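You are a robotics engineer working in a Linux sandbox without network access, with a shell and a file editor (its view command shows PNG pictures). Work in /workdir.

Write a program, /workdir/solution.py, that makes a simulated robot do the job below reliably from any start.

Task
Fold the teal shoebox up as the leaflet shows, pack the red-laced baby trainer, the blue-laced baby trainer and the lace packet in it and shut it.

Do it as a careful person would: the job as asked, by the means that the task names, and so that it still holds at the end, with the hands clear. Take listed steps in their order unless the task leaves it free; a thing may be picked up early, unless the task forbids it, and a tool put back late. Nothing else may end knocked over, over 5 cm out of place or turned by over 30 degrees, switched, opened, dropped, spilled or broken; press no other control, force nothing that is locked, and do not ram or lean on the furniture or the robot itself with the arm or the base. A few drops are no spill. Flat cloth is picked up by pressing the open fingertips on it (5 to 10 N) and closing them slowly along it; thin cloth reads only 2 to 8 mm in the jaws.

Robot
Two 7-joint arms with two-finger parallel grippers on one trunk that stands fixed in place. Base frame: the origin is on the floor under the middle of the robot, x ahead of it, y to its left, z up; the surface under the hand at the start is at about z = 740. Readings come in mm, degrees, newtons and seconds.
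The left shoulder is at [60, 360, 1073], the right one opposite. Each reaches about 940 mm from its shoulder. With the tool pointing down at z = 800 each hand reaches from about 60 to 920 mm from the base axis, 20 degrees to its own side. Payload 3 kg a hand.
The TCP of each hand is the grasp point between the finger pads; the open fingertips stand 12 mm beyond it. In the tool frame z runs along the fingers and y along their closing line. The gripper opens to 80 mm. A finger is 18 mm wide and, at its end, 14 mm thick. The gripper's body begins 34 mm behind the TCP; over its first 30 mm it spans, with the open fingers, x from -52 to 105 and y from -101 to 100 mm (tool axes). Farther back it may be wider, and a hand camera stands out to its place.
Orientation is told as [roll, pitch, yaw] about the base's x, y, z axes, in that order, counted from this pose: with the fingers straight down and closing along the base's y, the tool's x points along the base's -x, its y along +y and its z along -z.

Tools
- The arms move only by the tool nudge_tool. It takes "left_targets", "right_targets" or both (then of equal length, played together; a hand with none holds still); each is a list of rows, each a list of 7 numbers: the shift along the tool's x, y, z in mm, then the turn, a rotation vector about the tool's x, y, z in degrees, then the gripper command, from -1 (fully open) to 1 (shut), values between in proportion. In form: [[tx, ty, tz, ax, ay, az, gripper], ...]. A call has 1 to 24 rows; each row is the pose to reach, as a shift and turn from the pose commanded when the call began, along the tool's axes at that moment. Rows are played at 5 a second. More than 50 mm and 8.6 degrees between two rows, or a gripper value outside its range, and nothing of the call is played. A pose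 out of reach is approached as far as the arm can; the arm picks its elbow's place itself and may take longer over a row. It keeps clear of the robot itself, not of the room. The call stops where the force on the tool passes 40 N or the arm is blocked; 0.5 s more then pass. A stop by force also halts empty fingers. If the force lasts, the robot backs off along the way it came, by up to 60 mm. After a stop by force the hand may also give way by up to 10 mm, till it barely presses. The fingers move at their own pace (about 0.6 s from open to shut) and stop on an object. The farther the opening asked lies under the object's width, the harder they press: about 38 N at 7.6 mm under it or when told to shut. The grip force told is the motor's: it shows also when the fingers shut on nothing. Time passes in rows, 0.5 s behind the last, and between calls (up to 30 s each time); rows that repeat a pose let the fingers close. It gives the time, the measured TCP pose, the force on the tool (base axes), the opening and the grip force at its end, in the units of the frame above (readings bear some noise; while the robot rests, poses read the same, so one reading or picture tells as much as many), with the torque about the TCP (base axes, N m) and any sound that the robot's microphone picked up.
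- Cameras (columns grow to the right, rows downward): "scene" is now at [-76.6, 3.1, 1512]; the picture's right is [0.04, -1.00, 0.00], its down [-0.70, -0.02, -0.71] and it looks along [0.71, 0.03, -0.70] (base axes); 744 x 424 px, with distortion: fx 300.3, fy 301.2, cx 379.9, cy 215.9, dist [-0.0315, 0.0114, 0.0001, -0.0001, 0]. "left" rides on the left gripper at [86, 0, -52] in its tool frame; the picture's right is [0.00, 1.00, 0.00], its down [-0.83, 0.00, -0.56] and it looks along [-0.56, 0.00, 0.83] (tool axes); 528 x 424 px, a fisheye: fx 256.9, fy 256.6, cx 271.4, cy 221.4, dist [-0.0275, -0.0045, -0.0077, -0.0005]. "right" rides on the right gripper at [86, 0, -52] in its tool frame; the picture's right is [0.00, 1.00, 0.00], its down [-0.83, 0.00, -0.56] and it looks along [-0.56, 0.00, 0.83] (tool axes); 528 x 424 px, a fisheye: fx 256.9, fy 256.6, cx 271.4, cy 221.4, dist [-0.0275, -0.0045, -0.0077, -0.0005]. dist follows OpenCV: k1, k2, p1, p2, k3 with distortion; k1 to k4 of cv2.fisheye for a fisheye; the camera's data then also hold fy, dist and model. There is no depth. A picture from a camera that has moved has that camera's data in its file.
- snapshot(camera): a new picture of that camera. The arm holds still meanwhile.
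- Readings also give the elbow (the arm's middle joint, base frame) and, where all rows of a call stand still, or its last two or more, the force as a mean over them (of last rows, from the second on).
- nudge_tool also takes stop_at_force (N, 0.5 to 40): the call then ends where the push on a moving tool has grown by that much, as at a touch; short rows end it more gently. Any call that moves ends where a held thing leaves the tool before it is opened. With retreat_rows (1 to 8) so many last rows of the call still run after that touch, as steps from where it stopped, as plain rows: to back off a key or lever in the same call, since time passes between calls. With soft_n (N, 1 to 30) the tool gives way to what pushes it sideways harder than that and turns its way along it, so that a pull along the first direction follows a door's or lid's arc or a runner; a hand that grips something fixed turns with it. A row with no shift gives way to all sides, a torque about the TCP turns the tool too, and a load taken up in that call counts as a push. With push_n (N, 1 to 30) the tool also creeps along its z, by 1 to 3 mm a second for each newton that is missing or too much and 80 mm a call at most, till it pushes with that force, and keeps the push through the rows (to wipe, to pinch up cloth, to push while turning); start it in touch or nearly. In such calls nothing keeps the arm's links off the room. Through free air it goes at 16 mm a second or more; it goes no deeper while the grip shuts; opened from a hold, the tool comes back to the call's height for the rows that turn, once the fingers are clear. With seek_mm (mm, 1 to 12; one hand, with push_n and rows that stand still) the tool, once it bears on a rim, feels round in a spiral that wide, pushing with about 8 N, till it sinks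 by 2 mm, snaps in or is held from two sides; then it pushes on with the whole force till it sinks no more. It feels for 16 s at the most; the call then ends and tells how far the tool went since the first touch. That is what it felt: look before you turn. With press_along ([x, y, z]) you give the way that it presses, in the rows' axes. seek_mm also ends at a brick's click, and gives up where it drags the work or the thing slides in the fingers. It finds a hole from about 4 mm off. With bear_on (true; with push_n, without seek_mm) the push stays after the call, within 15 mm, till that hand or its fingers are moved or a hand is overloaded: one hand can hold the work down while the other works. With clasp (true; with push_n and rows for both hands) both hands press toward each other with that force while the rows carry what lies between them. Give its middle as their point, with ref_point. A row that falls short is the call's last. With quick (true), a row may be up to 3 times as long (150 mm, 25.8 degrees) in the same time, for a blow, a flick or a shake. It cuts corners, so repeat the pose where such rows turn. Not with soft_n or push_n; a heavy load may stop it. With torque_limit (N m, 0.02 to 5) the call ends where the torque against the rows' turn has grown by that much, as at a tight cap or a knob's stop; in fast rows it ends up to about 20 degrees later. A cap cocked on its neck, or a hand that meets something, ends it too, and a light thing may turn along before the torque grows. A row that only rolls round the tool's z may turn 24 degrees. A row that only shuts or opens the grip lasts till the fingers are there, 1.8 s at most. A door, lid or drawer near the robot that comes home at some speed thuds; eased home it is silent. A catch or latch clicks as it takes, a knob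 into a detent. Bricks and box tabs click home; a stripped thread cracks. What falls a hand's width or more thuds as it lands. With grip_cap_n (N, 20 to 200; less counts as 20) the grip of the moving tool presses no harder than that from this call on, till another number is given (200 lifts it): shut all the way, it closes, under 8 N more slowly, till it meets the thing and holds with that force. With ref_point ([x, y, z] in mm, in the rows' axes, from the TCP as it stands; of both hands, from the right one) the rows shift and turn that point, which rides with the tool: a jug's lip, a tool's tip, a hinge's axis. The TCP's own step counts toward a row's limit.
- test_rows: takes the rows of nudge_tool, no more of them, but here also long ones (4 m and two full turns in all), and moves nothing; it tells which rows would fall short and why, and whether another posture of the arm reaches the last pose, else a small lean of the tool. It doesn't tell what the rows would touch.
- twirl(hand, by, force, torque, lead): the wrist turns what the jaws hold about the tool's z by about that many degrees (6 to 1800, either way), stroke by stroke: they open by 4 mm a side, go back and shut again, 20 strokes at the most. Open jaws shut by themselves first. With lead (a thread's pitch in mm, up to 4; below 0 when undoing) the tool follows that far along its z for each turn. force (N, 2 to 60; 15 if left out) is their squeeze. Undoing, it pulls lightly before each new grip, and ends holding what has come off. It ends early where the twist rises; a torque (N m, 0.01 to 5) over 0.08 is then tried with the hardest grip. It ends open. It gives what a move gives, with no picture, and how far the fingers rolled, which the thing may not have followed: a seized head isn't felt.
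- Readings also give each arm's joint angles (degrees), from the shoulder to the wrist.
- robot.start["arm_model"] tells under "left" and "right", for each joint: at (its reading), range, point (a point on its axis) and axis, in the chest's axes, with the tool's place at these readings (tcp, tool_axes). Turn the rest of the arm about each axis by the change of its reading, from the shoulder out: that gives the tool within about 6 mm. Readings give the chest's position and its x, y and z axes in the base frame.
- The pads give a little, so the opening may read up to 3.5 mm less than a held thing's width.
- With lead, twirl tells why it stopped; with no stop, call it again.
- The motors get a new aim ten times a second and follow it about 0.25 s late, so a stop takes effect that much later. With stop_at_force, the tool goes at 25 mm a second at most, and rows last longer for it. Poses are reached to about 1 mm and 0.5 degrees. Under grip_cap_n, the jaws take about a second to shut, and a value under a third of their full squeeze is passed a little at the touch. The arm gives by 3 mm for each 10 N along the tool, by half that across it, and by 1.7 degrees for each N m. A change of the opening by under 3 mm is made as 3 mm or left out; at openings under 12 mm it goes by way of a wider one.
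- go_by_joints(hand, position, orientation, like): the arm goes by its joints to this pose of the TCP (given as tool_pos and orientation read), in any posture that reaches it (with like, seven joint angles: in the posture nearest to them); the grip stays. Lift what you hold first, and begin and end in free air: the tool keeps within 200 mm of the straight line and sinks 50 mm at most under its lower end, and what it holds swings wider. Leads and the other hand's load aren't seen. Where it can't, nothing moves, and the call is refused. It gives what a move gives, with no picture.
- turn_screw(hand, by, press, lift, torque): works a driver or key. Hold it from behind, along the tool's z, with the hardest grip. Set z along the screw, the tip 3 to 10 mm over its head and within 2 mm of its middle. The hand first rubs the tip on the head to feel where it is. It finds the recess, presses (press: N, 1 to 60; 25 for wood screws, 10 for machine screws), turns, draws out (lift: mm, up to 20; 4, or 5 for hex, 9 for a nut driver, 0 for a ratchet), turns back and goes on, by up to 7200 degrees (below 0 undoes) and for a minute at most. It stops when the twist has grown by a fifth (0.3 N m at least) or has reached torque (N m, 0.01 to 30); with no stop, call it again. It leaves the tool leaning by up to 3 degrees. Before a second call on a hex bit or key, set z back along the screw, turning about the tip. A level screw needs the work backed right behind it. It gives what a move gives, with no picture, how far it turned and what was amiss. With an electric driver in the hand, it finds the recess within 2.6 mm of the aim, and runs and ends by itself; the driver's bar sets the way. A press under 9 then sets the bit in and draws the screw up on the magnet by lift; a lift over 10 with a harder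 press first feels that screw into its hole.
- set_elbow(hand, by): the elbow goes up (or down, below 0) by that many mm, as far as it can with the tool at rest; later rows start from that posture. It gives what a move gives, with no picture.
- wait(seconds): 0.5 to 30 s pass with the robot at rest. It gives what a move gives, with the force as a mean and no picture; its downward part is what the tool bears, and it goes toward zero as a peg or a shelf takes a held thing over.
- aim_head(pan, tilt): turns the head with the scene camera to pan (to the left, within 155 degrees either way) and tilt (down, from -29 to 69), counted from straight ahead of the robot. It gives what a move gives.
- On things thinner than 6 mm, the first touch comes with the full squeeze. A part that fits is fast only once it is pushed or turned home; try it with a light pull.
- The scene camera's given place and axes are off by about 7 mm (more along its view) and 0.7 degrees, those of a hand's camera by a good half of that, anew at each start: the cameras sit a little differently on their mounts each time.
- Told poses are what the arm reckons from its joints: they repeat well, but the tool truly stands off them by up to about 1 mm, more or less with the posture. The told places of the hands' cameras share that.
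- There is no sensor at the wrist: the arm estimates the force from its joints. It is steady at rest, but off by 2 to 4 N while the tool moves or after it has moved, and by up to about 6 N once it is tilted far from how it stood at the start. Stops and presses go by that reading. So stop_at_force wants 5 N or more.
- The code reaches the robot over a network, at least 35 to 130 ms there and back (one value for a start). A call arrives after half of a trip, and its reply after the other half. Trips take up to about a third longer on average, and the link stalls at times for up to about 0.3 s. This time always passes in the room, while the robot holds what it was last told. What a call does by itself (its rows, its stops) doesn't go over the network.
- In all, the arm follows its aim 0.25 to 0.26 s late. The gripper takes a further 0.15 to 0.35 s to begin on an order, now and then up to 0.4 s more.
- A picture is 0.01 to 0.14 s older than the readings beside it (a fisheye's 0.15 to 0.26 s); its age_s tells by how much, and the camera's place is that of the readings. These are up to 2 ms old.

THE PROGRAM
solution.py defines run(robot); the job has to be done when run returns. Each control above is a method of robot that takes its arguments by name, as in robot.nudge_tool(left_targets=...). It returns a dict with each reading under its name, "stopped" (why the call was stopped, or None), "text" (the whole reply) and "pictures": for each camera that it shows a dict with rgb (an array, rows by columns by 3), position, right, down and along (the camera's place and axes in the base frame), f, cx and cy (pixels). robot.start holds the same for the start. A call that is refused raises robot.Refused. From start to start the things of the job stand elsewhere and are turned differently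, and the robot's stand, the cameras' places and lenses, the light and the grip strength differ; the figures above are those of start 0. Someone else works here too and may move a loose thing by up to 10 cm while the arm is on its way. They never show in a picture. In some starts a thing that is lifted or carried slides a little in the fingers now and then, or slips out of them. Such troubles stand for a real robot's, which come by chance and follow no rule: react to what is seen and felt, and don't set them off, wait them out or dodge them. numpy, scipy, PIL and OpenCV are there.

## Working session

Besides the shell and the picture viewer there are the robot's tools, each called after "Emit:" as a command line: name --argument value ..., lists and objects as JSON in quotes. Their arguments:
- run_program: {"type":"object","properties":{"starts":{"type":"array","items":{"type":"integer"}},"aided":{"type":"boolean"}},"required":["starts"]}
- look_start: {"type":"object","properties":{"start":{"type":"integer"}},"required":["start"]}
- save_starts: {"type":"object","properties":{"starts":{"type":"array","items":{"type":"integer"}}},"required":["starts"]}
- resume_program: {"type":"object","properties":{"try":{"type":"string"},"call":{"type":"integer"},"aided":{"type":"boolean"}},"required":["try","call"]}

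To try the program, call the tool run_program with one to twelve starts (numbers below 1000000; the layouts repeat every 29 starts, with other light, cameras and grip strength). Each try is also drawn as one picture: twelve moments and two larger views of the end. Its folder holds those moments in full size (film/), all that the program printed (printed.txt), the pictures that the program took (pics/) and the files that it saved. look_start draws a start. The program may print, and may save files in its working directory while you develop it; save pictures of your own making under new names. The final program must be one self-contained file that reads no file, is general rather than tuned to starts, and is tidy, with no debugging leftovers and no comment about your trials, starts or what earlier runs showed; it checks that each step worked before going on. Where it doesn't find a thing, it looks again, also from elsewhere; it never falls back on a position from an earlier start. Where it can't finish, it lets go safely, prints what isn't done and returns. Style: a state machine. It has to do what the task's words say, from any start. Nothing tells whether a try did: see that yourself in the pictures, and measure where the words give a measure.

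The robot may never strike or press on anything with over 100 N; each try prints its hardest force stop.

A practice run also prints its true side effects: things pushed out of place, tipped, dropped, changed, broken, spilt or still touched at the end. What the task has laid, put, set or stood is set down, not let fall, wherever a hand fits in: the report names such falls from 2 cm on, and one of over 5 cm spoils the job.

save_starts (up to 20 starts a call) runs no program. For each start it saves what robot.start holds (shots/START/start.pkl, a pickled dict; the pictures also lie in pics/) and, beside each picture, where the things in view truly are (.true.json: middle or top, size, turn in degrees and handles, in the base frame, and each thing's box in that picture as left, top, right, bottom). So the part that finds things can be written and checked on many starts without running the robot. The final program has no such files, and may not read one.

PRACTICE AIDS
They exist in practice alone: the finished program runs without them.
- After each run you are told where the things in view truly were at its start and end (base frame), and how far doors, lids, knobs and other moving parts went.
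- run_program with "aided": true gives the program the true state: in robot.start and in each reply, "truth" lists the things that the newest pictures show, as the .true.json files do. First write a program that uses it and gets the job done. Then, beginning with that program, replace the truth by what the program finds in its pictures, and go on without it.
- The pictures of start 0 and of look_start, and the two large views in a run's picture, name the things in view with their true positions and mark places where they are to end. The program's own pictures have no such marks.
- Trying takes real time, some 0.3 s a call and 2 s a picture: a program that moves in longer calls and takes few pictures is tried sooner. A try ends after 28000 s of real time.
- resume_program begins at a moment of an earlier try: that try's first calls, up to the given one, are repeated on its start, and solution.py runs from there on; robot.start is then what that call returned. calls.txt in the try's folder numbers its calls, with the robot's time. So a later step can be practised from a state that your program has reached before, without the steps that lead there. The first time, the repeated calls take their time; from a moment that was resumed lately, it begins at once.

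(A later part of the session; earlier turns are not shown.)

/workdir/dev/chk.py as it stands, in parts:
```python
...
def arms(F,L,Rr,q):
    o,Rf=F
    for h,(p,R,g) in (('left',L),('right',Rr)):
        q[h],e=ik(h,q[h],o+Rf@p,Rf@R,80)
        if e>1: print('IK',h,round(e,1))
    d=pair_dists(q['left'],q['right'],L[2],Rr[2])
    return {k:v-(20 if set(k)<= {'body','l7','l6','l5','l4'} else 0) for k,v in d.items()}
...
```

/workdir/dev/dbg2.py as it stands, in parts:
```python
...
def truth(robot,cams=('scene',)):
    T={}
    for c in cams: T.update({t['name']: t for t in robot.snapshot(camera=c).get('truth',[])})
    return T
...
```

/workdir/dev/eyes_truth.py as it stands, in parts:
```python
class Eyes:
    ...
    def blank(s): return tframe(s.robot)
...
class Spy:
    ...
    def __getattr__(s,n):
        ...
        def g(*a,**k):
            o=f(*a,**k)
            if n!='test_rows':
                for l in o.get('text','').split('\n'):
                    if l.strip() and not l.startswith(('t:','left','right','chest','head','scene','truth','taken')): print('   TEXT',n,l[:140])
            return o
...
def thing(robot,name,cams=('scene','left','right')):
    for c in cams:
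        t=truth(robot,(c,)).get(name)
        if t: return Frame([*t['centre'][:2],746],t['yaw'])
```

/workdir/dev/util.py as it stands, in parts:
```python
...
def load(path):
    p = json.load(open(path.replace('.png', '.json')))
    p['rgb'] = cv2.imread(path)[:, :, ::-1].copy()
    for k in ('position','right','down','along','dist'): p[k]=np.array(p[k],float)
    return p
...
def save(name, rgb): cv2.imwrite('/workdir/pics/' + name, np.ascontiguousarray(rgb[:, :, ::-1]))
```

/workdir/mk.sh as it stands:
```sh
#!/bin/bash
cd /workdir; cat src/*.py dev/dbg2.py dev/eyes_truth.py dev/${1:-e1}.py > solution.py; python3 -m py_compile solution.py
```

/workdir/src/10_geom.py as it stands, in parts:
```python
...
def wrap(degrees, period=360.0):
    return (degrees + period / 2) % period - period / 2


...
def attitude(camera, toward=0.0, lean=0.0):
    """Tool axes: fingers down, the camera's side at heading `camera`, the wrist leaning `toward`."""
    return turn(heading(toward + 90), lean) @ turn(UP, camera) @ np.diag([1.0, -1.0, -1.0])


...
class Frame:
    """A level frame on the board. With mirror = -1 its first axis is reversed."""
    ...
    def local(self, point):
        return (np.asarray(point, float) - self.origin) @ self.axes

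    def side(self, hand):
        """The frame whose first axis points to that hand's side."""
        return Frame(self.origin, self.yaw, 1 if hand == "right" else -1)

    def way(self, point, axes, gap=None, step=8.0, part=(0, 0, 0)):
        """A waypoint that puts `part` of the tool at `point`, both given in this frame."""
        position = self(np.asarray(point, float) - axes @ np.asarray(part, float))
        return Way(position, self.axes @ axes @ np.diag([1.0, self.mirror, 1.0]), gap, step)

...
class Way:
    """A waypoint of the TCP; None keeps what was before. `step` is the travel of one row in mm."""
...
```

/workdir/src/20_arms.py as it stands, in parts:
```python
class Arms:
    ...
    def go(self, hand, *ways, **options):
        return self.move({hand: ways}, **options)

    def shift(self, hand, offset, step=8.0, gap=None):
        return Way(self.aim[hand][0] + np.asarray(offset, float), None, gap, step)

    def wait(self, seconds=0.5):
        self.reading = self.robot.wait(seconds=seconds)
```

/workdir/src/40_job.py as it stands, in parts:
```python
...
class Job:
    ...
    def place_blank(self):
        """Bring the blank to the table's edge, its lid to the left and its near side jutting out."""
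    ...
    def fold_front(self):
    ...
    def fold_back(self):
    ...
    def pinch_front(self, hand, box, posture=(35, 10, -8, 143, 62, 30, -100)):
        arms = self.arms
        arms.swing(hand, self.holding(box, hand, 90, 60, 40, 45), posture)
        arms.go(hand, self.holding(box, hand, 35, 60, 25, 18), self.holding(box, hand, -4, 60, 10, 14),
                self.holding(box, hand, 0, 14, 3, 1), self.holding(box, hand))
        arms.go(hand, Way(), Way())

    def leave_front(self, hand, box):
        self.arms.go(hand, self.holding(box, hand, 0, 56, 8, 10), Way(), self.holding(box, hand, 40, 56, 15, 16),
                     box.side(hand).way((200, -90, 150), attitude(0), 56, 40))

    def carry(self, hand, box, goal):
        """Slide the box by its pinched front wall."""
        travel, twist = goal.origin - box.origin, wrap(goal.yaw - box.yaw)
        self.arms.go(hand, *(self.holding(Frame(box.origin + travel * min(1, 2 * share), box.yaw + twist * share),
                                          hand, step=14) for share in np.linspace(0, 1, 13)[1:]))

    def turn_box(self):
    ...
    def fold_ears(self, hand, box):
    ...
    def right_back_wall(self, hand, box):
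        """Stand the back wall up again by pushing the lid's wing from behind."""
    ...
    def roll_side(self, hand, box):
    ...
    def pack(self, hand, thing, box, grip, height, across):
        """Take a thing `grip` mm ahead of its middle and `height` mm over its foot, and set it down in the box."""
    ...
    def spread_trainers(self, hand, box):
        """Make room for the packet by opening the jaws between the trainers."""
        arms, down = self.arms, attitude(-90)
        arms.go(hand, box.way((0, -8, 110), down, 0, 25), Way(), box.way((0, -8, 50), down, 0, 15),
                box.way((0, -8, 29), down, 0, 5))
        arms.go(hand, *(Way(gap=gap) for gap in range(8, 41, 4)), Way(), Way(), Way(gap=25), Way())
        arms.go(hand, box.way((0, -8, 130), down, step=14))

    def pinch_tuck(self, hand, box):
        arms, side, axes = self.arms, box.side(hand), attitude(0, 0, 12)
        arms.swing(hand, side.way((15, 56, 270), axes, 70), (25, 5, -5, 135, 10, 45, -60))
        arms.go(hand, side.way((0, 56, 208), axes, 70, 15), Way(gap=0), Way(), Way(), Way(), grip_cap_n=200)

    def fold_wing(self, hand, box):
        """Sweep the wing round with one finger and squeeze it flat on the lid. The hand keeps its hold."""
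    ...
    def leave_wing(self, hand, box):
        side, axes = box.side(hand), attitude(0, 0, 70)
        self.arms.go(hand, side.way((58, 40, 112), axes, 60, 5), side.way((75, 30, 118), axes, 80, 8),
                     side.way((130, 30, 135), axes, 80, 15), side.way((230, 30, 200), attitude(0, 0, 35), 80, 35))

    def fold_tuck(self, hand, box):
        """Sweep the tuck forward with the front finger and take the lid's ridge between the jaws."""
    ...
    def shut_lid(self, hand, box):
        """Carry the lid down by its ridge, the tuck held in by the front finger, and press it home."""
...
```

Emit:
resume_program --try "047_start8" --call 280 --aided true

```text
start 8: the program ran to its end; ended at 559 s after 34 calls; force stops 0; side effects: none; picture: runs/048_start8/film.png
truly, at the start (base frame, mm): teal shoebox middle [541.0, 43.0, 747.0], turned -90.0 degrees; red-laced baby trainer middle [655.0, 284.0, 766.0], turned -127.0 degrees; teal shoebox inside top [545.0, 43.0, 748.0], turned -90.0 degrees; blue-laced baby trainer middle [715.0, -229.0, 766.0], turned -158.0 degrees; lace packet middle [492.0, -322.0, 755.0], turned -6.0 degrees; teal shoebox left wall top middle [540.0, 188.0, 747.0], turned to -0.0 degrees (shut 90.0, open 0.0); teal shoebox left outer wall middle [540.0, 157.0, 747.0], turned to 0.0 degrees (shut 90.0, open 0.0); teal shoebox left inner wall middle [540.0, 219.0, 747.0], turned to -0.0 degrees (shut 90.0, open 0.0); teal shoebox left back ear middle [623.0, 151.0, 747.0], turned to 0.0 degrees (shut 90.0, open 0.0); teal shoebox left front ear middle [457.0, 151.0, 747.0], turned to -0.0 degrees (shut 90.0, open 0.0); teal shoebox right inner wall middle [542.0, -133.0, 747.0], turned to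 -0.0 degrees (shut 90.0, open 0.0); teal shoebox right wall top middle [541.0, -102.0, 747.0], turned to -0.0 degrees (shut 90.0, open 0.0); teal shoebox back wall middle [625.0, 43.0, 747.0], turned to -0.0 degrees (shut 90.0, open 0.0); packing kit board middle [616.0, 43.0, 743.0], turned -90.0 degrees; teal shoebox left lid wing middle [710.0, 143.0, 747.0], turned to 0.0 degrees (shut 90.0, open 0.0); teal shoebox right outer wall middle [541.0, -71.0, 747.0], turned to 0.0 degrees (shut 90.0, open 0.0)
truly, at the end (base frame, mm): teal shoebox right wall top middle [468.0, -92.0, 804.0], turned to 94.8 degrees (shut 90.0, open 0.0); teal shoebox right lid wing middle [467.0, -86.0, 781.0], turned to 89.0 degrees (shut 90.0, open 0.0); teal shoebox right outer wall middle [468.0, -94.0, 776.0], turned to 89.6 degrees (shut 90.0, open 0.0); teal shoebox right inner wall middle [468.0, -89.0, 776.0], turned to 84.5 degrees (shut 90.0, open 0.0); teal shoebox left wall top middle [461.0, 76.0, 804.0], turned to 88.1 degrees (shut 90.0, open 0.0); teal shoebox lid middle [465.0, -8.0, 802.0], turned to 91.4 degrees (shut 90.0, open 0.0); teal shoebox left outer wall middle [461.0, 78.0, 776.0], turned to 89.6 degrees (shut 90.0, open 0.0); teal shoebox left inner wall middle [461.0, 73.0, 776.0], turned to 92.0 degrees (shut 90.0, open 0.0); teal shoebox front wall middle [408.0, -10.0, 775.0], turned to 89.3 degrees (shut 90.0, open 0.0); packing kit board middle [617.0, 43.0, 743.0], turned -90.0 degrees
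truly, parts that move: teal shoebox left wall top turns from 90 (shut) to 0 (open) degrees: -0 at the start, -0 to 88.2 on the way, 88.1 at the end; teal shoebox left outer wall turns from 90 (shut) to 0 (open) degrees: 0 at the start, 0 to 89.6 on the way, 89.6 at the end; teal shoebox left inner wall turns from 90 (shut) to 0 (open) degrees: -0 at the start, -0 to 92.1 on the way, 92 at the end; teal shoebox left back ear turns from 90 (shut) to 0 (open) degrees: 0 at the start, 0 to 0 on the way, 0 at the end; teal shoebox left front ear turns from 90 (shut) to 0 (open) degrees: -0 at the start, -0 to -0 on the way, -0 at the end; teal shoebox right inner wall turns from 90 (shut) to 0 (open) degrees: -0 at the start, -0 to 84.5 on the way, 84.5 at the end; teal shoebox right wall top turns from 90 (shut) to 0 (open) degrees: -0 at the start, -0 to 94.8 on the way, 94.8 at the end; teal shoebox back wall turns from 90 (shut) to 0 (open) degrees: -0 at the start, -0 to 91.3 on the way, 90.8 at the end
>> tuck100 t536 lF[0,0,0]g5 ([468.0, -7.0, 747.0], -87.0, 0) Bw=90 Fw=90 Linw=92 Llidwing=172 Loutw=90 Lwtop=88 Rlidwing=91 Rwtop=95 tuckflap=100
>> tuck t540  ([468.0, -8.0, 747.0], -87.0, 0) Bw=89 Fw=90 Linw=92 Llidwing=104 Lwtop=88 lid=2 Rinw=84 Rlidwing=91 Routw=90 Rwtop=95 tuckflap=99
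>> 15 t542  ([468.0, -8.0, 747.0], -87.0, 0) Bw=90 Fw=90 Linw=92 Llidwing=104 Lwtop=88 lid=17 Rinw=84 Rlidwing=91 Routw=90 Rwtop=95 tuckflap=114
>> 55 t546  ([470.0, -7.0, 747.0], -87.0, 0) Bw=91 Fw=90 Linw=92 Llidwing=103 Loutw=90 Lwtop=88 lid=56 Rinw=84 Rlidwing=91 Routw=90 Rwtop=95 tuckflap=113
>> 67 t547  ([470.0, -7.0, 747.0], -87.0, 0) Bw=91 Fw=90 Linw=92 Llidwing=103 Loutw=90 Lwtop=88 lid=66 Rinw=84 Rlidwing=91 Routw=90 Rwtop=95 tuckflap=110
>> 68 t549  ([465.0, -8.0, 747.0], -88.0, 0) Bw=91 Fw=89 Linw=92 Llidwing=103 Loutw=90 Lwtop=88 lid=66 Rinw=84 Rlidwing=91 Routw=90 Rwtop=95 tuckflap=104
>> 85 t551  ([465.0, -8.0, 747.0], -88.0, 0) Bw=91 Fw=89 Linw=92 Llidwing=95 Loutw=90 Lwtop=88 lid=86 Rinw=84 Rlidwing=89 Routw=90 Rwtop=95 tuckflap=94
>> 90 t552  ([465.0, -8.0, 747.0], -88.0, 0) Bw=91 Fw=89 Linw=92 Llidwing=94 Loutw=90 Lwtop=88 lid=90 Rinw=84 Rlidwing=89 Routw=90 Rwtop=95 tuckflap=90
>> press t554 rF[-1,-2,6]g70 ([465.0, -8.0, 747.0], -88.0, 0) Bw=91 Fw=89 Linw=92 Llidwing=94 Loutw=90 Lwtop=88 lid=91 Rinw=84 Rlidwing=89 Routw=90 Rwtop=95 tuckflap=88
>> press t556 rF[-2,-4,14]g70 ([465.0, -8.0, 747.0], -88.0, 0) Bw=91 Fw=89 Linw=92 Llidwing=94 Loutw=90 Lwtop=88 lid=92 Rinw=84 Rlidwing=89 Routw=90 Rwtop=95 tuckflap=88
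>> end t558  ([465.0, -8.0, 747.0], -88.0, 0) Bw=91 Fw=89 Linw=92 Llidwing=94 Loutw=90 Lwtop=88 lid=91 Rinw=84 Rlidwing=89 Routw=90 Rwtop=95 tuckflap=88
    []
```

View /workdir/runs/048_start8/film.png

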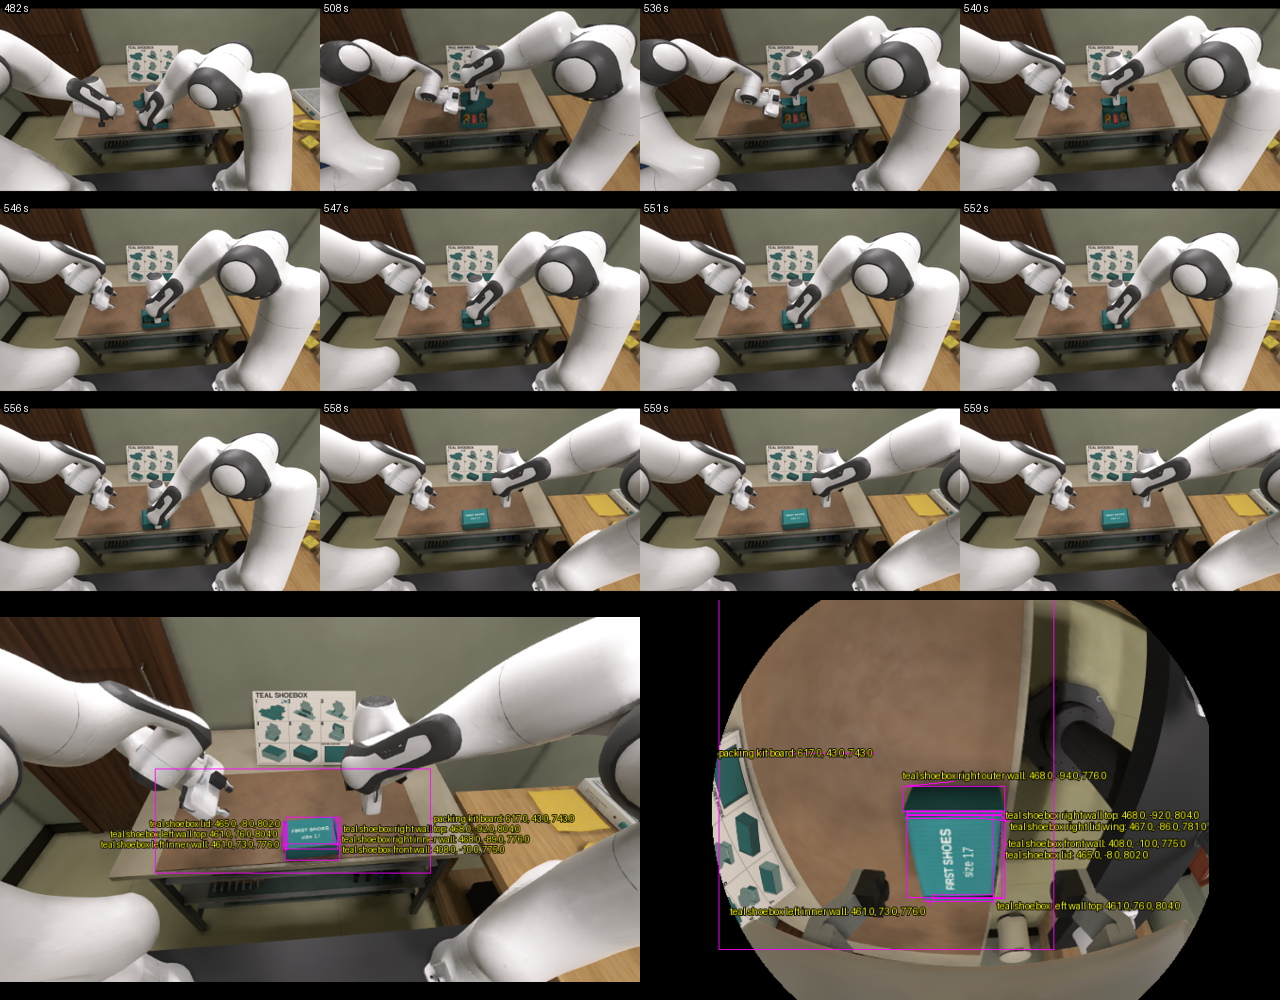

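```bash
cd /workdir
cp -r src /workdir/src_048; ls runs/048_start8/pics | tail; cat shots/8/pics/000_scene.true.json | head -c 2500; python3 -c "
import pickle
s=pickle.load(open('shots/8/start.pkl','rb')); print(s.keys()); print(s['text'])"
```

```text
362_left.json
362_left.png
363_scene.json
363_scene.png
364_scene.json
364_scene.png
365_left.json
365_left.png
366_right.json
366_right.png
{"time_s": 0.0, "things": [{"name": "teal shoebox", "centre": [541.0, 43.0, 747.0], "size": [171.0, 112.0, 2.0], "yaw": -90.0, "tilt": 0, "foot_top_z": [746.0, 748.0], "box": [314, 226, 373, 259]}, {"name": "red-laced baby trainer", "centre": [655.0, 284.0, 766.0], "size": [45.0, 105.0, 39.0], "yaw": -127.0, "tilt": 0, "foot_top_z": [746.0, 785.0], "box": [252, 206, 282, 229]}, {"name": "teal shoebox inside", "top": [545.0, 43.0, 748.0], "size": [132.0, 86.0], "yaw": -90.0}, {"name": "blue-laced baby trainer", "centre": [715.0, -229.0, 766.0], "size": [45.0, 105.0, 39.0], "yaw": -158.0, "tilt": 0, "foot_top_z": [746.0, 785.0], "box": [409, 187, 436, 204]}, {"name": "lace packet", "centre": [492.0, -322.0, 755.0], "size": [30.0, 75.0, 18.0], "yaw": -6.0, "tilt": 0, "foot_top_z": [746.0, 764.0], "box": [453, 240, 481, 251]}, {"name": "teal shoebox left wall top", "centre": [540.0, 188.0, 747.0], "moves": "turns", "axis": [1.0, 0.01, 0.0], "pivot": [540.0, 186.0, 747.0], "now": -0.0, "shut_open": [90.0, 0.0], "box": [293, 231, 297, 260]}, {"name": "teal shoebox left outer wall", "centre": [540.0, 157.0, 747.0], "moves": "turns", "axis": [1.0, 0.01, 0.0], "pivot": [540.0, 129.0, 747.0], "now": 0.0, "shut_open": [90.0, 0.0], "box": [294, 229, 316, 261]}, {"name": "teal shoebox left inner wall", "centre": [540.0, 219.0, 747.0], "handles": [[540.0, 239.0, 747.0]], "moves": "turns", "axis":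 [1.0, 0.01, 0.0], "pivot": [540.0, 191.0, 747.0], "now": -0.0, "shut_open": [90.0, 0.0], "box": [274, 231, 297, 261]}, {"name": "teal shoebox left back ear", "centre": [623.0, 151.0, 747.0], "handles": [[619.0, 171.0, 747.0]], "moves": "turns", "axis": [1.0, 0.01, 0.0], "pivot": [625.0, 127.0, 747.0], "now": 0.0, "shut_open": [90.0, 0.0], "box": [301, 217, 318, 230]}, {"name": "teal shoebox left front ear", "centre": [457.0, 151.0, 747.0], "handles": [[461.0, 170.0, 747.0]], "moves": "turns", "axis": [1.0, 0.01, 0.0], "pivot": [455.0, 126.0, 747.0], "now": -0.0, "shut_open": [90.0, 0.0], "box": [296, 260, 315, 276]}, {"name": "teal shoebox right inner wall", "centre": [542.0, -133.0, 747.0], "handles": [[542.0, -153.0, 747.0]], "moves": "turns", "axis": [-1.0, -0.01, 0.0], "pivot": [541.0, -105.0, 747.0], "now": -0.0, "shut_open": [90.0, 0.0], "box": [390, 225, 413, 253]}, {"name": "teal shoebox right wall top", "centre": [541.0, -102.0, 747.0], "moves": "turns", "axis": [-1.0, -0.01, 0.0], "pivot": [541.0, -100.0, 747.0], "now": -0.0, "shut_open": [90.0, 0.0], "box": [389, 225dict_keys(['stopped', 'text', 't', 'left_tool_pos', 'left_orientation', 'left_contact_force', 'left_moment', 'left_finger_gap', 'left_finger_force', 'left_joint angles', 'left_elbow', 'right_tool_pos', 'right_orientation', 'right_contact_force', 'right_moment', 'right_finger_gap', 'right_finger_force', 'right_joint angles', 'right_elbow', 'chest position', 'chest axes', 'head pan, tilt', 'pictures', 'arm_model'])
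t: 0.0
left_tool_pos: [553.2, 182.5, 1031.6]
left_orientation: [0.0, 0.0, 0.0]
left_contact_force: [0.0, 0.0, 0.0]
left_moment: [0.0, 0.0, 0.0]
left_finger_gap: 80.0
left_finger_force: 0.1
left_joint angles: [13.6, -1.5, 6.1, 126.5, 0.2, 55.1, 19.6]
left_elbow: [129.1, 333.9, 1391.0]
right_tool_pos: [576.7, -207.4, 1043.0]
right_orientation: [0.0, 0.0, 0.0]
right_contact_force: [0.0, 0.0, 0.0]
right_moment: [0.0, 0.0, 0.0]
right_finger_gap: 80.0
right_finger_force: 0.1
right_joint angles: [11.8, 0.2, 4.7, 122.6, 0.0, 57.2, 16.5]
right_elbow: [139.8, -336.0, 1389.0]
chest position: [-0.0, -0.0, 1073.1]
chest axes: [[1.0, 0.0, 0.0], [0.0, 1.0, 0.0], [0.0, 0.0, 1.0]]
head pan, tilt: [-4.5, 47.0]
```

```bash
cd /workdir && cat > dev/e1.py <<'E'

EDGE_X=None
def goods(robot,box):
    T=truth(robot,('scene','left','right'))
    print('   ',[(n[:4],box.local(t['centre']).round().astype(int).tolist(),round(wrap(t['yaw']-box.yaw)),t['tilt']) for n,t in T.items() if n[:4] in('red-','blue','lace')])
def run(robot):
    robot=Spy(robot)
    J=Job(robot); log=J.log; arms=J.arms; edge=J.eyes.edge
    J.log=lambda tag,*a: log(tag,*a) if tag in('125','152','shut','67','tuck') else None
    try:
        J.place_blank(); log('placed')
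        J.fold_front(); log('front'); J.fold_back(); log('back')
        J.turn_box(); log('turned')
        J.fold_ears('left',J.eyes.blank()); log('earsL','left','scene'); J.fold_ears('right',J.eyes.blank()); log('earsR','right','scene')
        box=J.eyes.blank(); J.pinch_front('left',box); J.right_back_wall('right',box); log('righted')
        J.roll_side('right',box); log('sideR')
        box=J.eyes.blank(); J.pinch_front('right',box); goal=Frame(edge((105,-40,0)),-90); J.carry('right',box,goal)
        J.roll_side('left',goal); log('sideL')
        box=J.eyes.blank(); J.pinch_front('right',box); goal=Frame(edge((80,0,0)),-90); J.carry('right',box,goal); J.leave_front('right',goal)
        arms.go('right',goal.side('right').way((265,-30,150),attitude(-90)))
        box=J.eyes.blank(); goods(robot,box)
        J.pack('left',thing(robot,'red-laced baby trainer'),box,-20,28.5,-36)
        J.pack('right',thing(robot,'blue-laced baby trainer'),box,-20,28.5,36)
        J.spread_trainers('right',box)
        J.pack('right',thing(robot,'lace packet'),box,-20,21,0); box=J.eyes.blank(); goods(robot,box)
        arms.go('right',box.way((230,-20,270),attitude(-45)))
        J.pinch_tuck('right',box); J.fold_wing('left',box); arms.go('left',Way(),Way(),Way())
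        arms.go('right',Way(gap=70),Way(),arms.shift('right',(0,0,60),20),arms.shift('right',(0,-200,60),40))
        J.fold_wing('right',box); J.leave_wing('right',box); box=J.eyes.blank()
        J.fold_tuck('right',box); J.shut_lid('right',box); arms.wait(20); log('end')
    except Trouble as e:
        log('FAIL','scene','left','right')
E
python3 - <<'E'
import json
for s in range(29):
    T={}
    for c in('scene','left','right'):
        T.update({t['name']:t for t in json.load(open(f'/workdir/shots/{s}/pics/000_{c}.true.json'))['things']})
    f=lambda n:(lambda t:f"{t['centre'][0]:.0f},{t['centre'][1]:.0f},{t['yaw']:.0f}" if t else '-')(T.get(n))
    print(s,*[f(n).ljust(14) for n in('packing kit board','teal shoebox','red-laced baby trainer','blue-laced baby trainer','lace packet')])
E
./mk.sh
```

```text
0 -              587,45,-89     775,321,-49    774,-246,23    658,-275,89   
1 -              559,24,-116    659,279,-90    701,-269,-38   560,-399,98   
2 -              637,-75,47     750,226,-160   749,-272,107   470,-310,5    
3 664,4,-90      680,-37,41     777,185,-89    790,-276,-108  542,-349,110  
4 -              531,37,-90     706,297,153    674,-168,63    442,-220,2    
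5 -              535,25,-90     647,289,143    664,-202,73    514,-222,-84  
6 659,14,-91     651,24,150     772,232,84     790,-248,127   508,-299,-1   
7 618,-28,-90    609,36,-176    754,241,162    733,-293,109   488,-244,35   
8 616,43,-90     541,43,-90     655,284,-127   715,-229,-158  492,-322,-6   
9 655,-11,-90    580,-11,-90    766,187,71     777,-222,-26   591,-252,-64  
10 612,-49,-89    619,-70,24     750,168,95     704,-309,-90   450,-325,-131 
11 663,29,-89     588,28,-89     724,322,-53    721,-190,-171  624,-347,113  
12 -              561,32,-127    667,293,76     727,-264,131   534,-303,-40  
13 -              585,25,-90     769,258,121    721,-239,5     545,-328,105  
14 -              534,-9,-90     749,172,-87    724,-235,25    465,-259,115  
15 -              649,63,160     703,267,-26    808,-276,139   682,-329,151  
16 667,-11,-90    587,24,-103    775,270,122    742,-293,157   598,-260,-52  
17 610,-25,-90    608,-87,-3     655,275,-90    664,-295,135   469,-377,-54  
18 608,1,-90      626,-30,-13    652,301,-90    739,-270,-166  631,-324,162  
19 -              586,12,-90     766,211,-68    791,-260,22    658,-284,-16  
20 -              609,64,-75     784,314,-95    792,-215,92    682,-303,-3   
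21 -              540,15,-89     708,317,130    692,-239,45    468,-281,42   
22 -              500,8,-90      677,228,-133   695,-265,123   460,-289,123  
23 -              594,19,-141    675,251,38     747,-302,-141  530,-344,21   
24 -              585,-25,-90    746,236,-82    738,-306,-63   566,-360,164  
25 620,-12,-90    545,-11,-90    760,163,-73    747,-236,-142  487,-364,81   
26 -              547,-50,-107   724,145,-145   749,-357,147   641,-285,-71  
27 608,36,-90     533,36,-90     722,331,127    698,-240,117   436,-264,-146 
28 661,14,-89     691,-36,42     738,318,-176   702,-248,84    569,-352,-34  
```

Emit:
run_program --starts '[27]' --aided true

```text
start 27: the program ran to its end; ended at 358 s after 185 calls; force stops 1, the hardest at 40 N; side effects: baby box front is still touched; baby box left side is still touched; baby box left inner is still touched; picture: runs/049_start27/film.png
truly, at the start (base frame, mm): teal shoebox middle [533.0, 36.0, 747.0], turned -90.0 degrees; red-laced baby trainer middle [722.0, 331.0, 766.0], turned 127.0 degrees; teal shoebox inside top [537.0, 36.0, 748.0], turned -90.0 degrees; blue-laced baby trainer middle [698.0, -240.0, 766.0], turned 117.0 degrees; lace packet middle [436.0, -264.0, 755.0], turned -146.0 degrees; teal shoebox left back ear middle [616.0, 144.0, 747.0], turned to 0.0 degrees (shut 90.0, open 0.0); teal shoebox right inner wall middle [533.0, -140.0, 747.0], turned to -0.0 degrees (shut 90.0, open 0.0); teal shoebox left inner wall middle [533.0, 212.0, 747.0], turned to -0.0 degrees (shut 90.0, open 0.0); teal shoebox left wall top middle [533.0, 181.0, 747.0], turned to -0.0 degrees (shut 90.0, open 0.0); teal shoebox left lid wing middle [703.0, 135.0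, 747.0], turned to 0.0 degrees (shut 90.0, open 0.0); teal shoebox left outer wall middle [533.0, 151.0, 747.0], turned to 0.0 degrees (shut 90.0, open 0.0); teal shoebox right wall top middle [533.0, -109.0, 747.0], turned to -0.0 degrees (shut 90.0, open 0.0); teal shoebox right back ear middle [616.0, -72.0, 747.0], turned to 0.0 degrees (shut 90.0, open 0.0); teal shoebox right outer wall middle [533.0, -78.0, 747.0], turned to 0.0 degrees (shut 90.0, open 0.0); teal shoebox back wall middle [618.0, 36.0, 747.0], turned to -0.0 degrees (shut 90.0, open 0.0); packing kit board middle [608.0, 36.0, 743.0], turned -90.0 degrees
truly, at the end (base frame, mm): teal shoebox middle [494.0, -40.0, 747.0], turned -90.0 degrees; red-laced baby trainer middle [723.0, 331.0, 766.0], turned 127.0 degrees; teal shoebox inside top [498.0, -40.0, 748.0], turned -90.0 degrees; blue-laced baby trainer middle [699.0, -239.0, 766.0], turned 117.0 degrees; lace packet middle [437.0, -264.0, 755.0], turned -146.0 degrees; teal shoebox left inner wall middle [494.0, 34.0, 776.0], turned to 67.9 degrees (shut 90.0, open 0.0); teal shoebox left outer wall middle [494.0, 46.0, 776.0], turned to 89.3 degrees (shut 90.0, open 0.0); teal shoebox left wall top middle [494.0, 44.0, 804.0], turned to 97.0 degrees (shut 90.0, open 0.0); teal shoebox left front ear middle [463.0, 43.0, 774.0], turned to 89.5 degrees (shut 90.0, open 0.0); teal shoebox front wall middle [438.0, -40.0, 775.0], turned to 89.9 degrees (shut 90.0, open 0.0); teal shoebox right inner wall middle [494.0, -121.0, 776.0], turned to 91.4 degrees (shut 90.0, open 0.0); teal shoebox right wall top middle [494.0, -124.0, 804.0], turned to 87.9 degrees (shut 90.0, open 0.0); teal shoebox right outer wall middle [494.0, -126.0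, 776.0], turned to 89.5 degrees (shut 90.0, open 0.0); teal shoebox right back ear middle [526.0, -124.0, 775.0], turned to 89.5 degrees (shut 90.0, open 0.0); teal shoebox back wall middle [551.0, -40.0, 775.0], turned to 87.3 degrees (shut 90.0, open 0.0); teal shoebox left lid wing middle [552.0, 58.0, 860.0], turned to 0.0 degrees (shut 90.0, open 0.0)
truly, parts that move: teal shoebox left back ear turns from 90 (shut) to 0 (open) degrees: 0 at the start, -30 to 162.6 on the way, 89.5 at the end; teal shoebox right inner wall turns from 90 (shut) to 0 (open) degrees: -0 at the start, -0 to 100.5 on the way, 91.4 at the end; teal shoebox left inner wall turns from 90 (shut) to 0 (open) degrees: -0 at the start, -0 to 67.9 on the way, 67.9 at the end; teal shoebox left wall top turns from 90 (shut) to 0 (open) degrees: -0 at the start, -0.1 to 103.4 on the way, 97 at the end; teal shoebox left lid wing turns from 90 (shut) to 0 (open) degrees: 0 at the start, 0 to 0 on the way, 0 at the end; teal shoebox left outer wall turns from 90 (shut) to 0 (open) degrees: 0 at the start, -2.9 to 90.5 on the way, 89.3 at the end; teal shoebox right wall top turns from 90 (shut) to 0 (open) degrees: -0 at the start, -0.2 to 88.6 on the way, 87.9 at the end; teal shoebox right back ear turns from 90 (shut) to 0 (open) degrees: 0 at the start, -30 to 160.1 on the way, 89.5 at the end
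 nudge_tool stops so far: 1, the hardest at 40 N
   TEXT nudge_tool stops so far: 1, the hardest at 40 N
   TEXT nudge_tool stops so far: 1, the hardest at 40 N
   TEXT nudge_tool stops so far: 1, the hardest at 40 N
   TEXT nudge_tool stops so far: 1, the hardest at 40 N
   TEXT nudge_tool stops so far: 1, the hardest at 40 N
   TEXT nudge_tool stops so far: 1, the hardest at 40 N
   TEXT nudge_tool stops so far: 1, the hardest at 40 N
   TEXT nudge_tool stops so far: 1, the hardest at 40 N
>> shut t297 lF[-1,0,4]g2 rF[0,-2,4]g6 ([487.0, 101.0, 747.0], -90.0, 0) Bw=84 Fw=90 LBe=82 LFe=91 RBe=90 RFe=90 Rinw=100 Routw=90 Rwtop=80
   TEXT nudge_tool stops so far: 1, the hardest at 40 N
   TEXT nudge_tool stops so far: 1, the hardest at 40 N
   TEXT nudge_tool stops so far: 1, the hardest at 40 N
   TEXT nudge_tool stops so far: 1, the hardest at 40 N
   TEXT nudge_tool heard: click, click
   TEXT nudge_tool stops so far: 1, the hardest at 40 N
   TEXT nudge_tool stops so far: 1, the hardest at 40 N
   TEXT nudge_tool stops so far: 1, the hardest at 40 N
>> sideR t310  ([482.0, 101.0, 747.0], -90.0, 0) LFe=91 RBe=90 RFe=90 Rinw=91 Routw=90 Rwtop=88
   TEXT go_by_joints stops so far: 1, the hardest at 40 N
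   TEXT nudge_tool stops so far: 1, the hardest at 40 N
   TEXT nudge_tool stops so far: 1, the hardest at 40 N
   TEXT nudge_tool stops so far: 1, the hardest at 40 N
   TEXT nudge_tool stops so far: 1, the hardest at 40 N
   TEXT go_by_joints stops so far: 1, the hardest at 40 N
   TEXT nudge_tool stops so far: 1, the hardest at 40 N
   TEXT nudge_tool stops so far: 1, the hardest at 40 N
   TEXT nudge_tool stops so far: 1, the hardest at 40 N
   TEXT nudge_tool stops so far: 1, the hardest at 40 N
   TEXT nudge_tool stops so far: 1, the hardest at 40 N
   TEXT nudge_tool stops so far: 1, the hardest at 40 N
   TEXT nudge_tool stops so far: 1, the hardest at 40 N
   TEXT nudge_tool stops so far: 1, the hardest at 40 N
   TEXT nudge_tool stops so far: 1, the hardest at 40 N
   TEXT nudge_tool stops so far: 1, the hardest at 40 N
   TEXT nudge_tool stops so far: 1, the hardest at 40 N
   TEXT nudge_tool stops so far: 1, the hardest at 40 N
>> shut t357 lF[-4,-4,18]g15 rF[1,-1,-1]g2 ([494.0, -40.0, 747.0], -90.0, 0) Bw=87 Fw=90 LBe=90 LFe=90 Linw=67 Loutw=89 Lwtop=97 RBe=90 Rinw=91 Routw=90 Rwtop=88
>> FAIL t357 lF[-4,-4,18]g15 rF[1,-1,-1]g2 ([494.0, -40.0, 747.0], -90.0, 0) Bw=87 Fw=90 LBe=90 LFe=90 Linw=68 Loutw=89 Lwtop=97 RBe=90 Rinw=91 Routw=90 Rwtop=88
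```

```bash
cd /workdir && grep -v "stops so far" runs/049_start27/printed.txt; sed -i "s/'truth','taken')/'truth','taken','stops so far')/" dev/dbg2.py
```

```text
   TEXT nudge_tool stopped in row 9 (right hand): the force on the tool passed its limit at 40 N (the readings are from after the stop); the commanded pose is 
TROUBLE the arm was stopped: stopped in row 9 (right hand): the force on the tool passed its limit at 40 N (the readings are from after the stop); the commanded pose is now the measured one
q [14, 36, 7, 119, -10, 25, -6] [10, 32, 8, 128, -12, 21, -6]
 t 18.7 | l e[0.0, 0.0, 0.0] F[-1, 1, 0] g0.0 | r e[0.0, 0.0, 0.0] F[-2, 0, 1] g0.1
left near row 6 of 16 [597.2 145.1 760.9] every row is in reach
right near row 6 of 16 [ 560.5 -178.3  760.3] every row is in reach
>> placed t77  ([419.0, -30.0, 747.0], 0.0, 0) 
>> 125 t98 lF[-6,2,24]g0 rF[2,-5,1]g0 ([419.0, -30.0, 747.0], 0.0, 0) Fw=125
>> front t104  ([420.0, -30.0, 747.0], 0.0, 0) Fw=63
>> 152 t132 lF[-6,8,8]g0 rF[1,-6,19]g60 ([424.0, -36.0, 747.0], 2.0, 0) Bw=146 Fw=60 LBe=-6 lid=5 RBe=-6
>> back t143  ([422.0, -33.0, 747.0], 1.0, 0) Bw=85 LBe=-12 lid=4 RBe=-12 tuckflap=8
>> turned t159  ([492.0, 100.0, 747.0], -90.0, 0) LBe=-12
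>> earsL t202  ([489.0, 101.0, 747.0], -89.0, 0) LFe=91 RBe=-10
>> earsR t243  ([487.0, 101.0, 747.0], -90.0, 0) LBe=83 LFe=91 RBe=82 RFe=91
>> righted t263 lF[-2,-1,3]g2 ([486.0, 100.0, 747.0], -90.0, 0) Bw=86 Fw=90 LBe=82 LFe=91 lid=6 RFe=91
>> shut t297 lF[-1,0,4]g2 rF[0,-2,4]g6 ([487.0, 101.0, 747.0], -90.0, 0) Bw=84 Fw=90 LBe=82 LFe=91 RBe=90 RFe=90 Rinw=100 Routw=90 Rwtop=80
   TEXT nudge_tool heard: click, click
>> sideR t310  ([482.0, 101.0, 747.0], -90.0, 0) LFe=91 RBe=90 RFe=90 Rinw=91 Routw=90 Rwtop=88
>> shut t357 lF[-4,-4,18]g15 rF[1,-1,-1]g2 ([494.0, -40.0, 747.0], -90.0, 0) Bw=87 Fw=90 LBe=90 LFe=90 Linw=67 Loutw=89 Lwtop=97 RBe=90 Rinw=91 Routw=90 Rwtop=88
>> FAIL t357 lF[-4,-4,18]g15 rF[1,-1,-1]g2 ([494.0, -40.0, 747.0], -90.0, 0) Bw=87 Fw=90 LBe=90 LFe=90 Linw=68 Loutw=89 Lwtop=97 RBe=90 Rinw=91 Routw=90 Rwtop=88
```

```bash
cd /workdir && cat dev/cam.py dev/util.py && python3 -c "
from PIL import Image
W=Image.new('RGB',(1584,1272))
for i,(s,c) in enumerate([(0,'left'),(2,'right'),(5,'left'),(7,'right'),(11,'left'),(13,'right'),(17,'left'),(22,'right'),(26,'left')]):
    W.paste(Image.fromarray(__import__('pickle').load(open(f'shots/{s}/start.pkl','rb'))['pictures'][c]['rgb']),((i%3)*528,(i//3)*424))
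W.save('/tmp/v.png')
import pickle
p=pickle.load(open('shots/3/start.pkl','rb'))['pictures']
for c in p: print(c,{k:v for k,v in p[c].items() if k!='rgb'})
"
```

```text
def project(pic, P):
    d = np.asarray(P, float) - np.asarray(pic['position'], float)
    x, y, z = d @ np.asarray(pic['right']), d @ np.asarray(pic['down']), d @ np.asarray(pic['along'])
    k = pic['dist']
    if pic['model'] == 'fisheye':
        r = np.hypot(x, y) + 1e-9
        t = np.arctan2(r, z); t2 = t * t
        s = t * (1 + t2 * (k[0] + t2 * (k[1] + t2 * (k[2] + t2 * k[3])))) / r
        u, v = x * s, y * s
        bad = t > 1.25
    else:
        zz = np.maximum(z, 1e-6)
        a, b = x / zz, y / zz; r2 = a * a + b * b
        s = 1 + r2 * (k[0] + r2 * (k[1] + r2 * k[4]))
        u = a * s + 2 * k[2] * a * b + k[3] * (r2 + 2 * a * a)
        v = b * s + k[2] * (r2 + 2 * b * b) + 2 * k[3] * a * b
        bad = (z <= 0) | (r2 > 3)
    out = np.stack([pic['f'] * u + pic['cx'], pic['fy'] * v + pic['cy']], -1)
    out[bad] = -1e4
    return out
import numpy as np, cv2, json, pickle, glob, os
exec(open('/workdir/dev/cam.py').read())
def load(path):
    p = json.load(open(path.replace('.png', '.json')))
    p['rgb'] = cv2.imread(path)[:, :, ::-1].copy()
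    for k in ('position','right','down','along','dist'): p[k]=np.array(p[k],float)
    return p
def ortho(pic, o, a, b, w, h, s):
    j, i = np.meshgrid(np.arange(w), np.arange(h))
    P = np.asarray(o,float) + ((j - w/2)/s)[..., None] * np.asarray(a,float) + ((i - h/2)/s)[..., None] * np.asarray(b,float)
    m = project(pic, P).astype(np.float32)
    return cv2.remap(pic['rgb'], m[..., 0], m[..., 1], cv2.INTER_CUBIC)
def save(name, rgb): cv2.imwrite('/workdir/pics/' + name, np.ascontiguousarray(rgb[:, :, ::-1]))
scene {'position': array([ -77.3,   -4.5, 1510.8]), 'right': array([-0.0509, -0.9987,  0.    ]), 'down': array([-0.7104,  0.0362, -0.7029]), 'along': array([ 0.7019, -0.0357, -0.7113]), 'f': 334.3, 'cx': 379.9, 'cy': 215.9, 'fy': 335.3, 'dist': array([-0.0315,  0.0114,  0.0001, -0.0001,  0.    ]), 'model': 'radial', 'age_s': 0.032}
right {'position': array([ 515.3, -315.4, 1139.7]), 'right': array([-2.5e-03,  1.0e+00, -5.0e-04]), 'down': array([0.8272, 0.0023, 0.562 ]), 'along': array([ 0.562 ,  0.0009, -0.8272]), 'f': 256.9, 'cx': 271.4, 'cy': 221.4, 'fy': 256.6, 'dist': array([-0.0275, -0.0045, -0.0077, -0.0005]), 'model': 'fisheye', 'age_s': 0.214}
left {'position': array([ 439.4,  112.4, 1138.4]), 'right': array([-3.7e-03,  1.0e+00, -9.0e-04]), 'down': array([0.827 , 0.0036, 0.5622]), 'along': array([ 0.5622,  0.0013, -0.827 ]), 'f': 256.9, 'cx': 271.4, 'cy': 221.4, 'fy': 256.6, 'dist': array([-0.0275, -0.0045, -0.0077, -0.0005]), 'model': 'fisheye', 'age_s': 0.207}
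```

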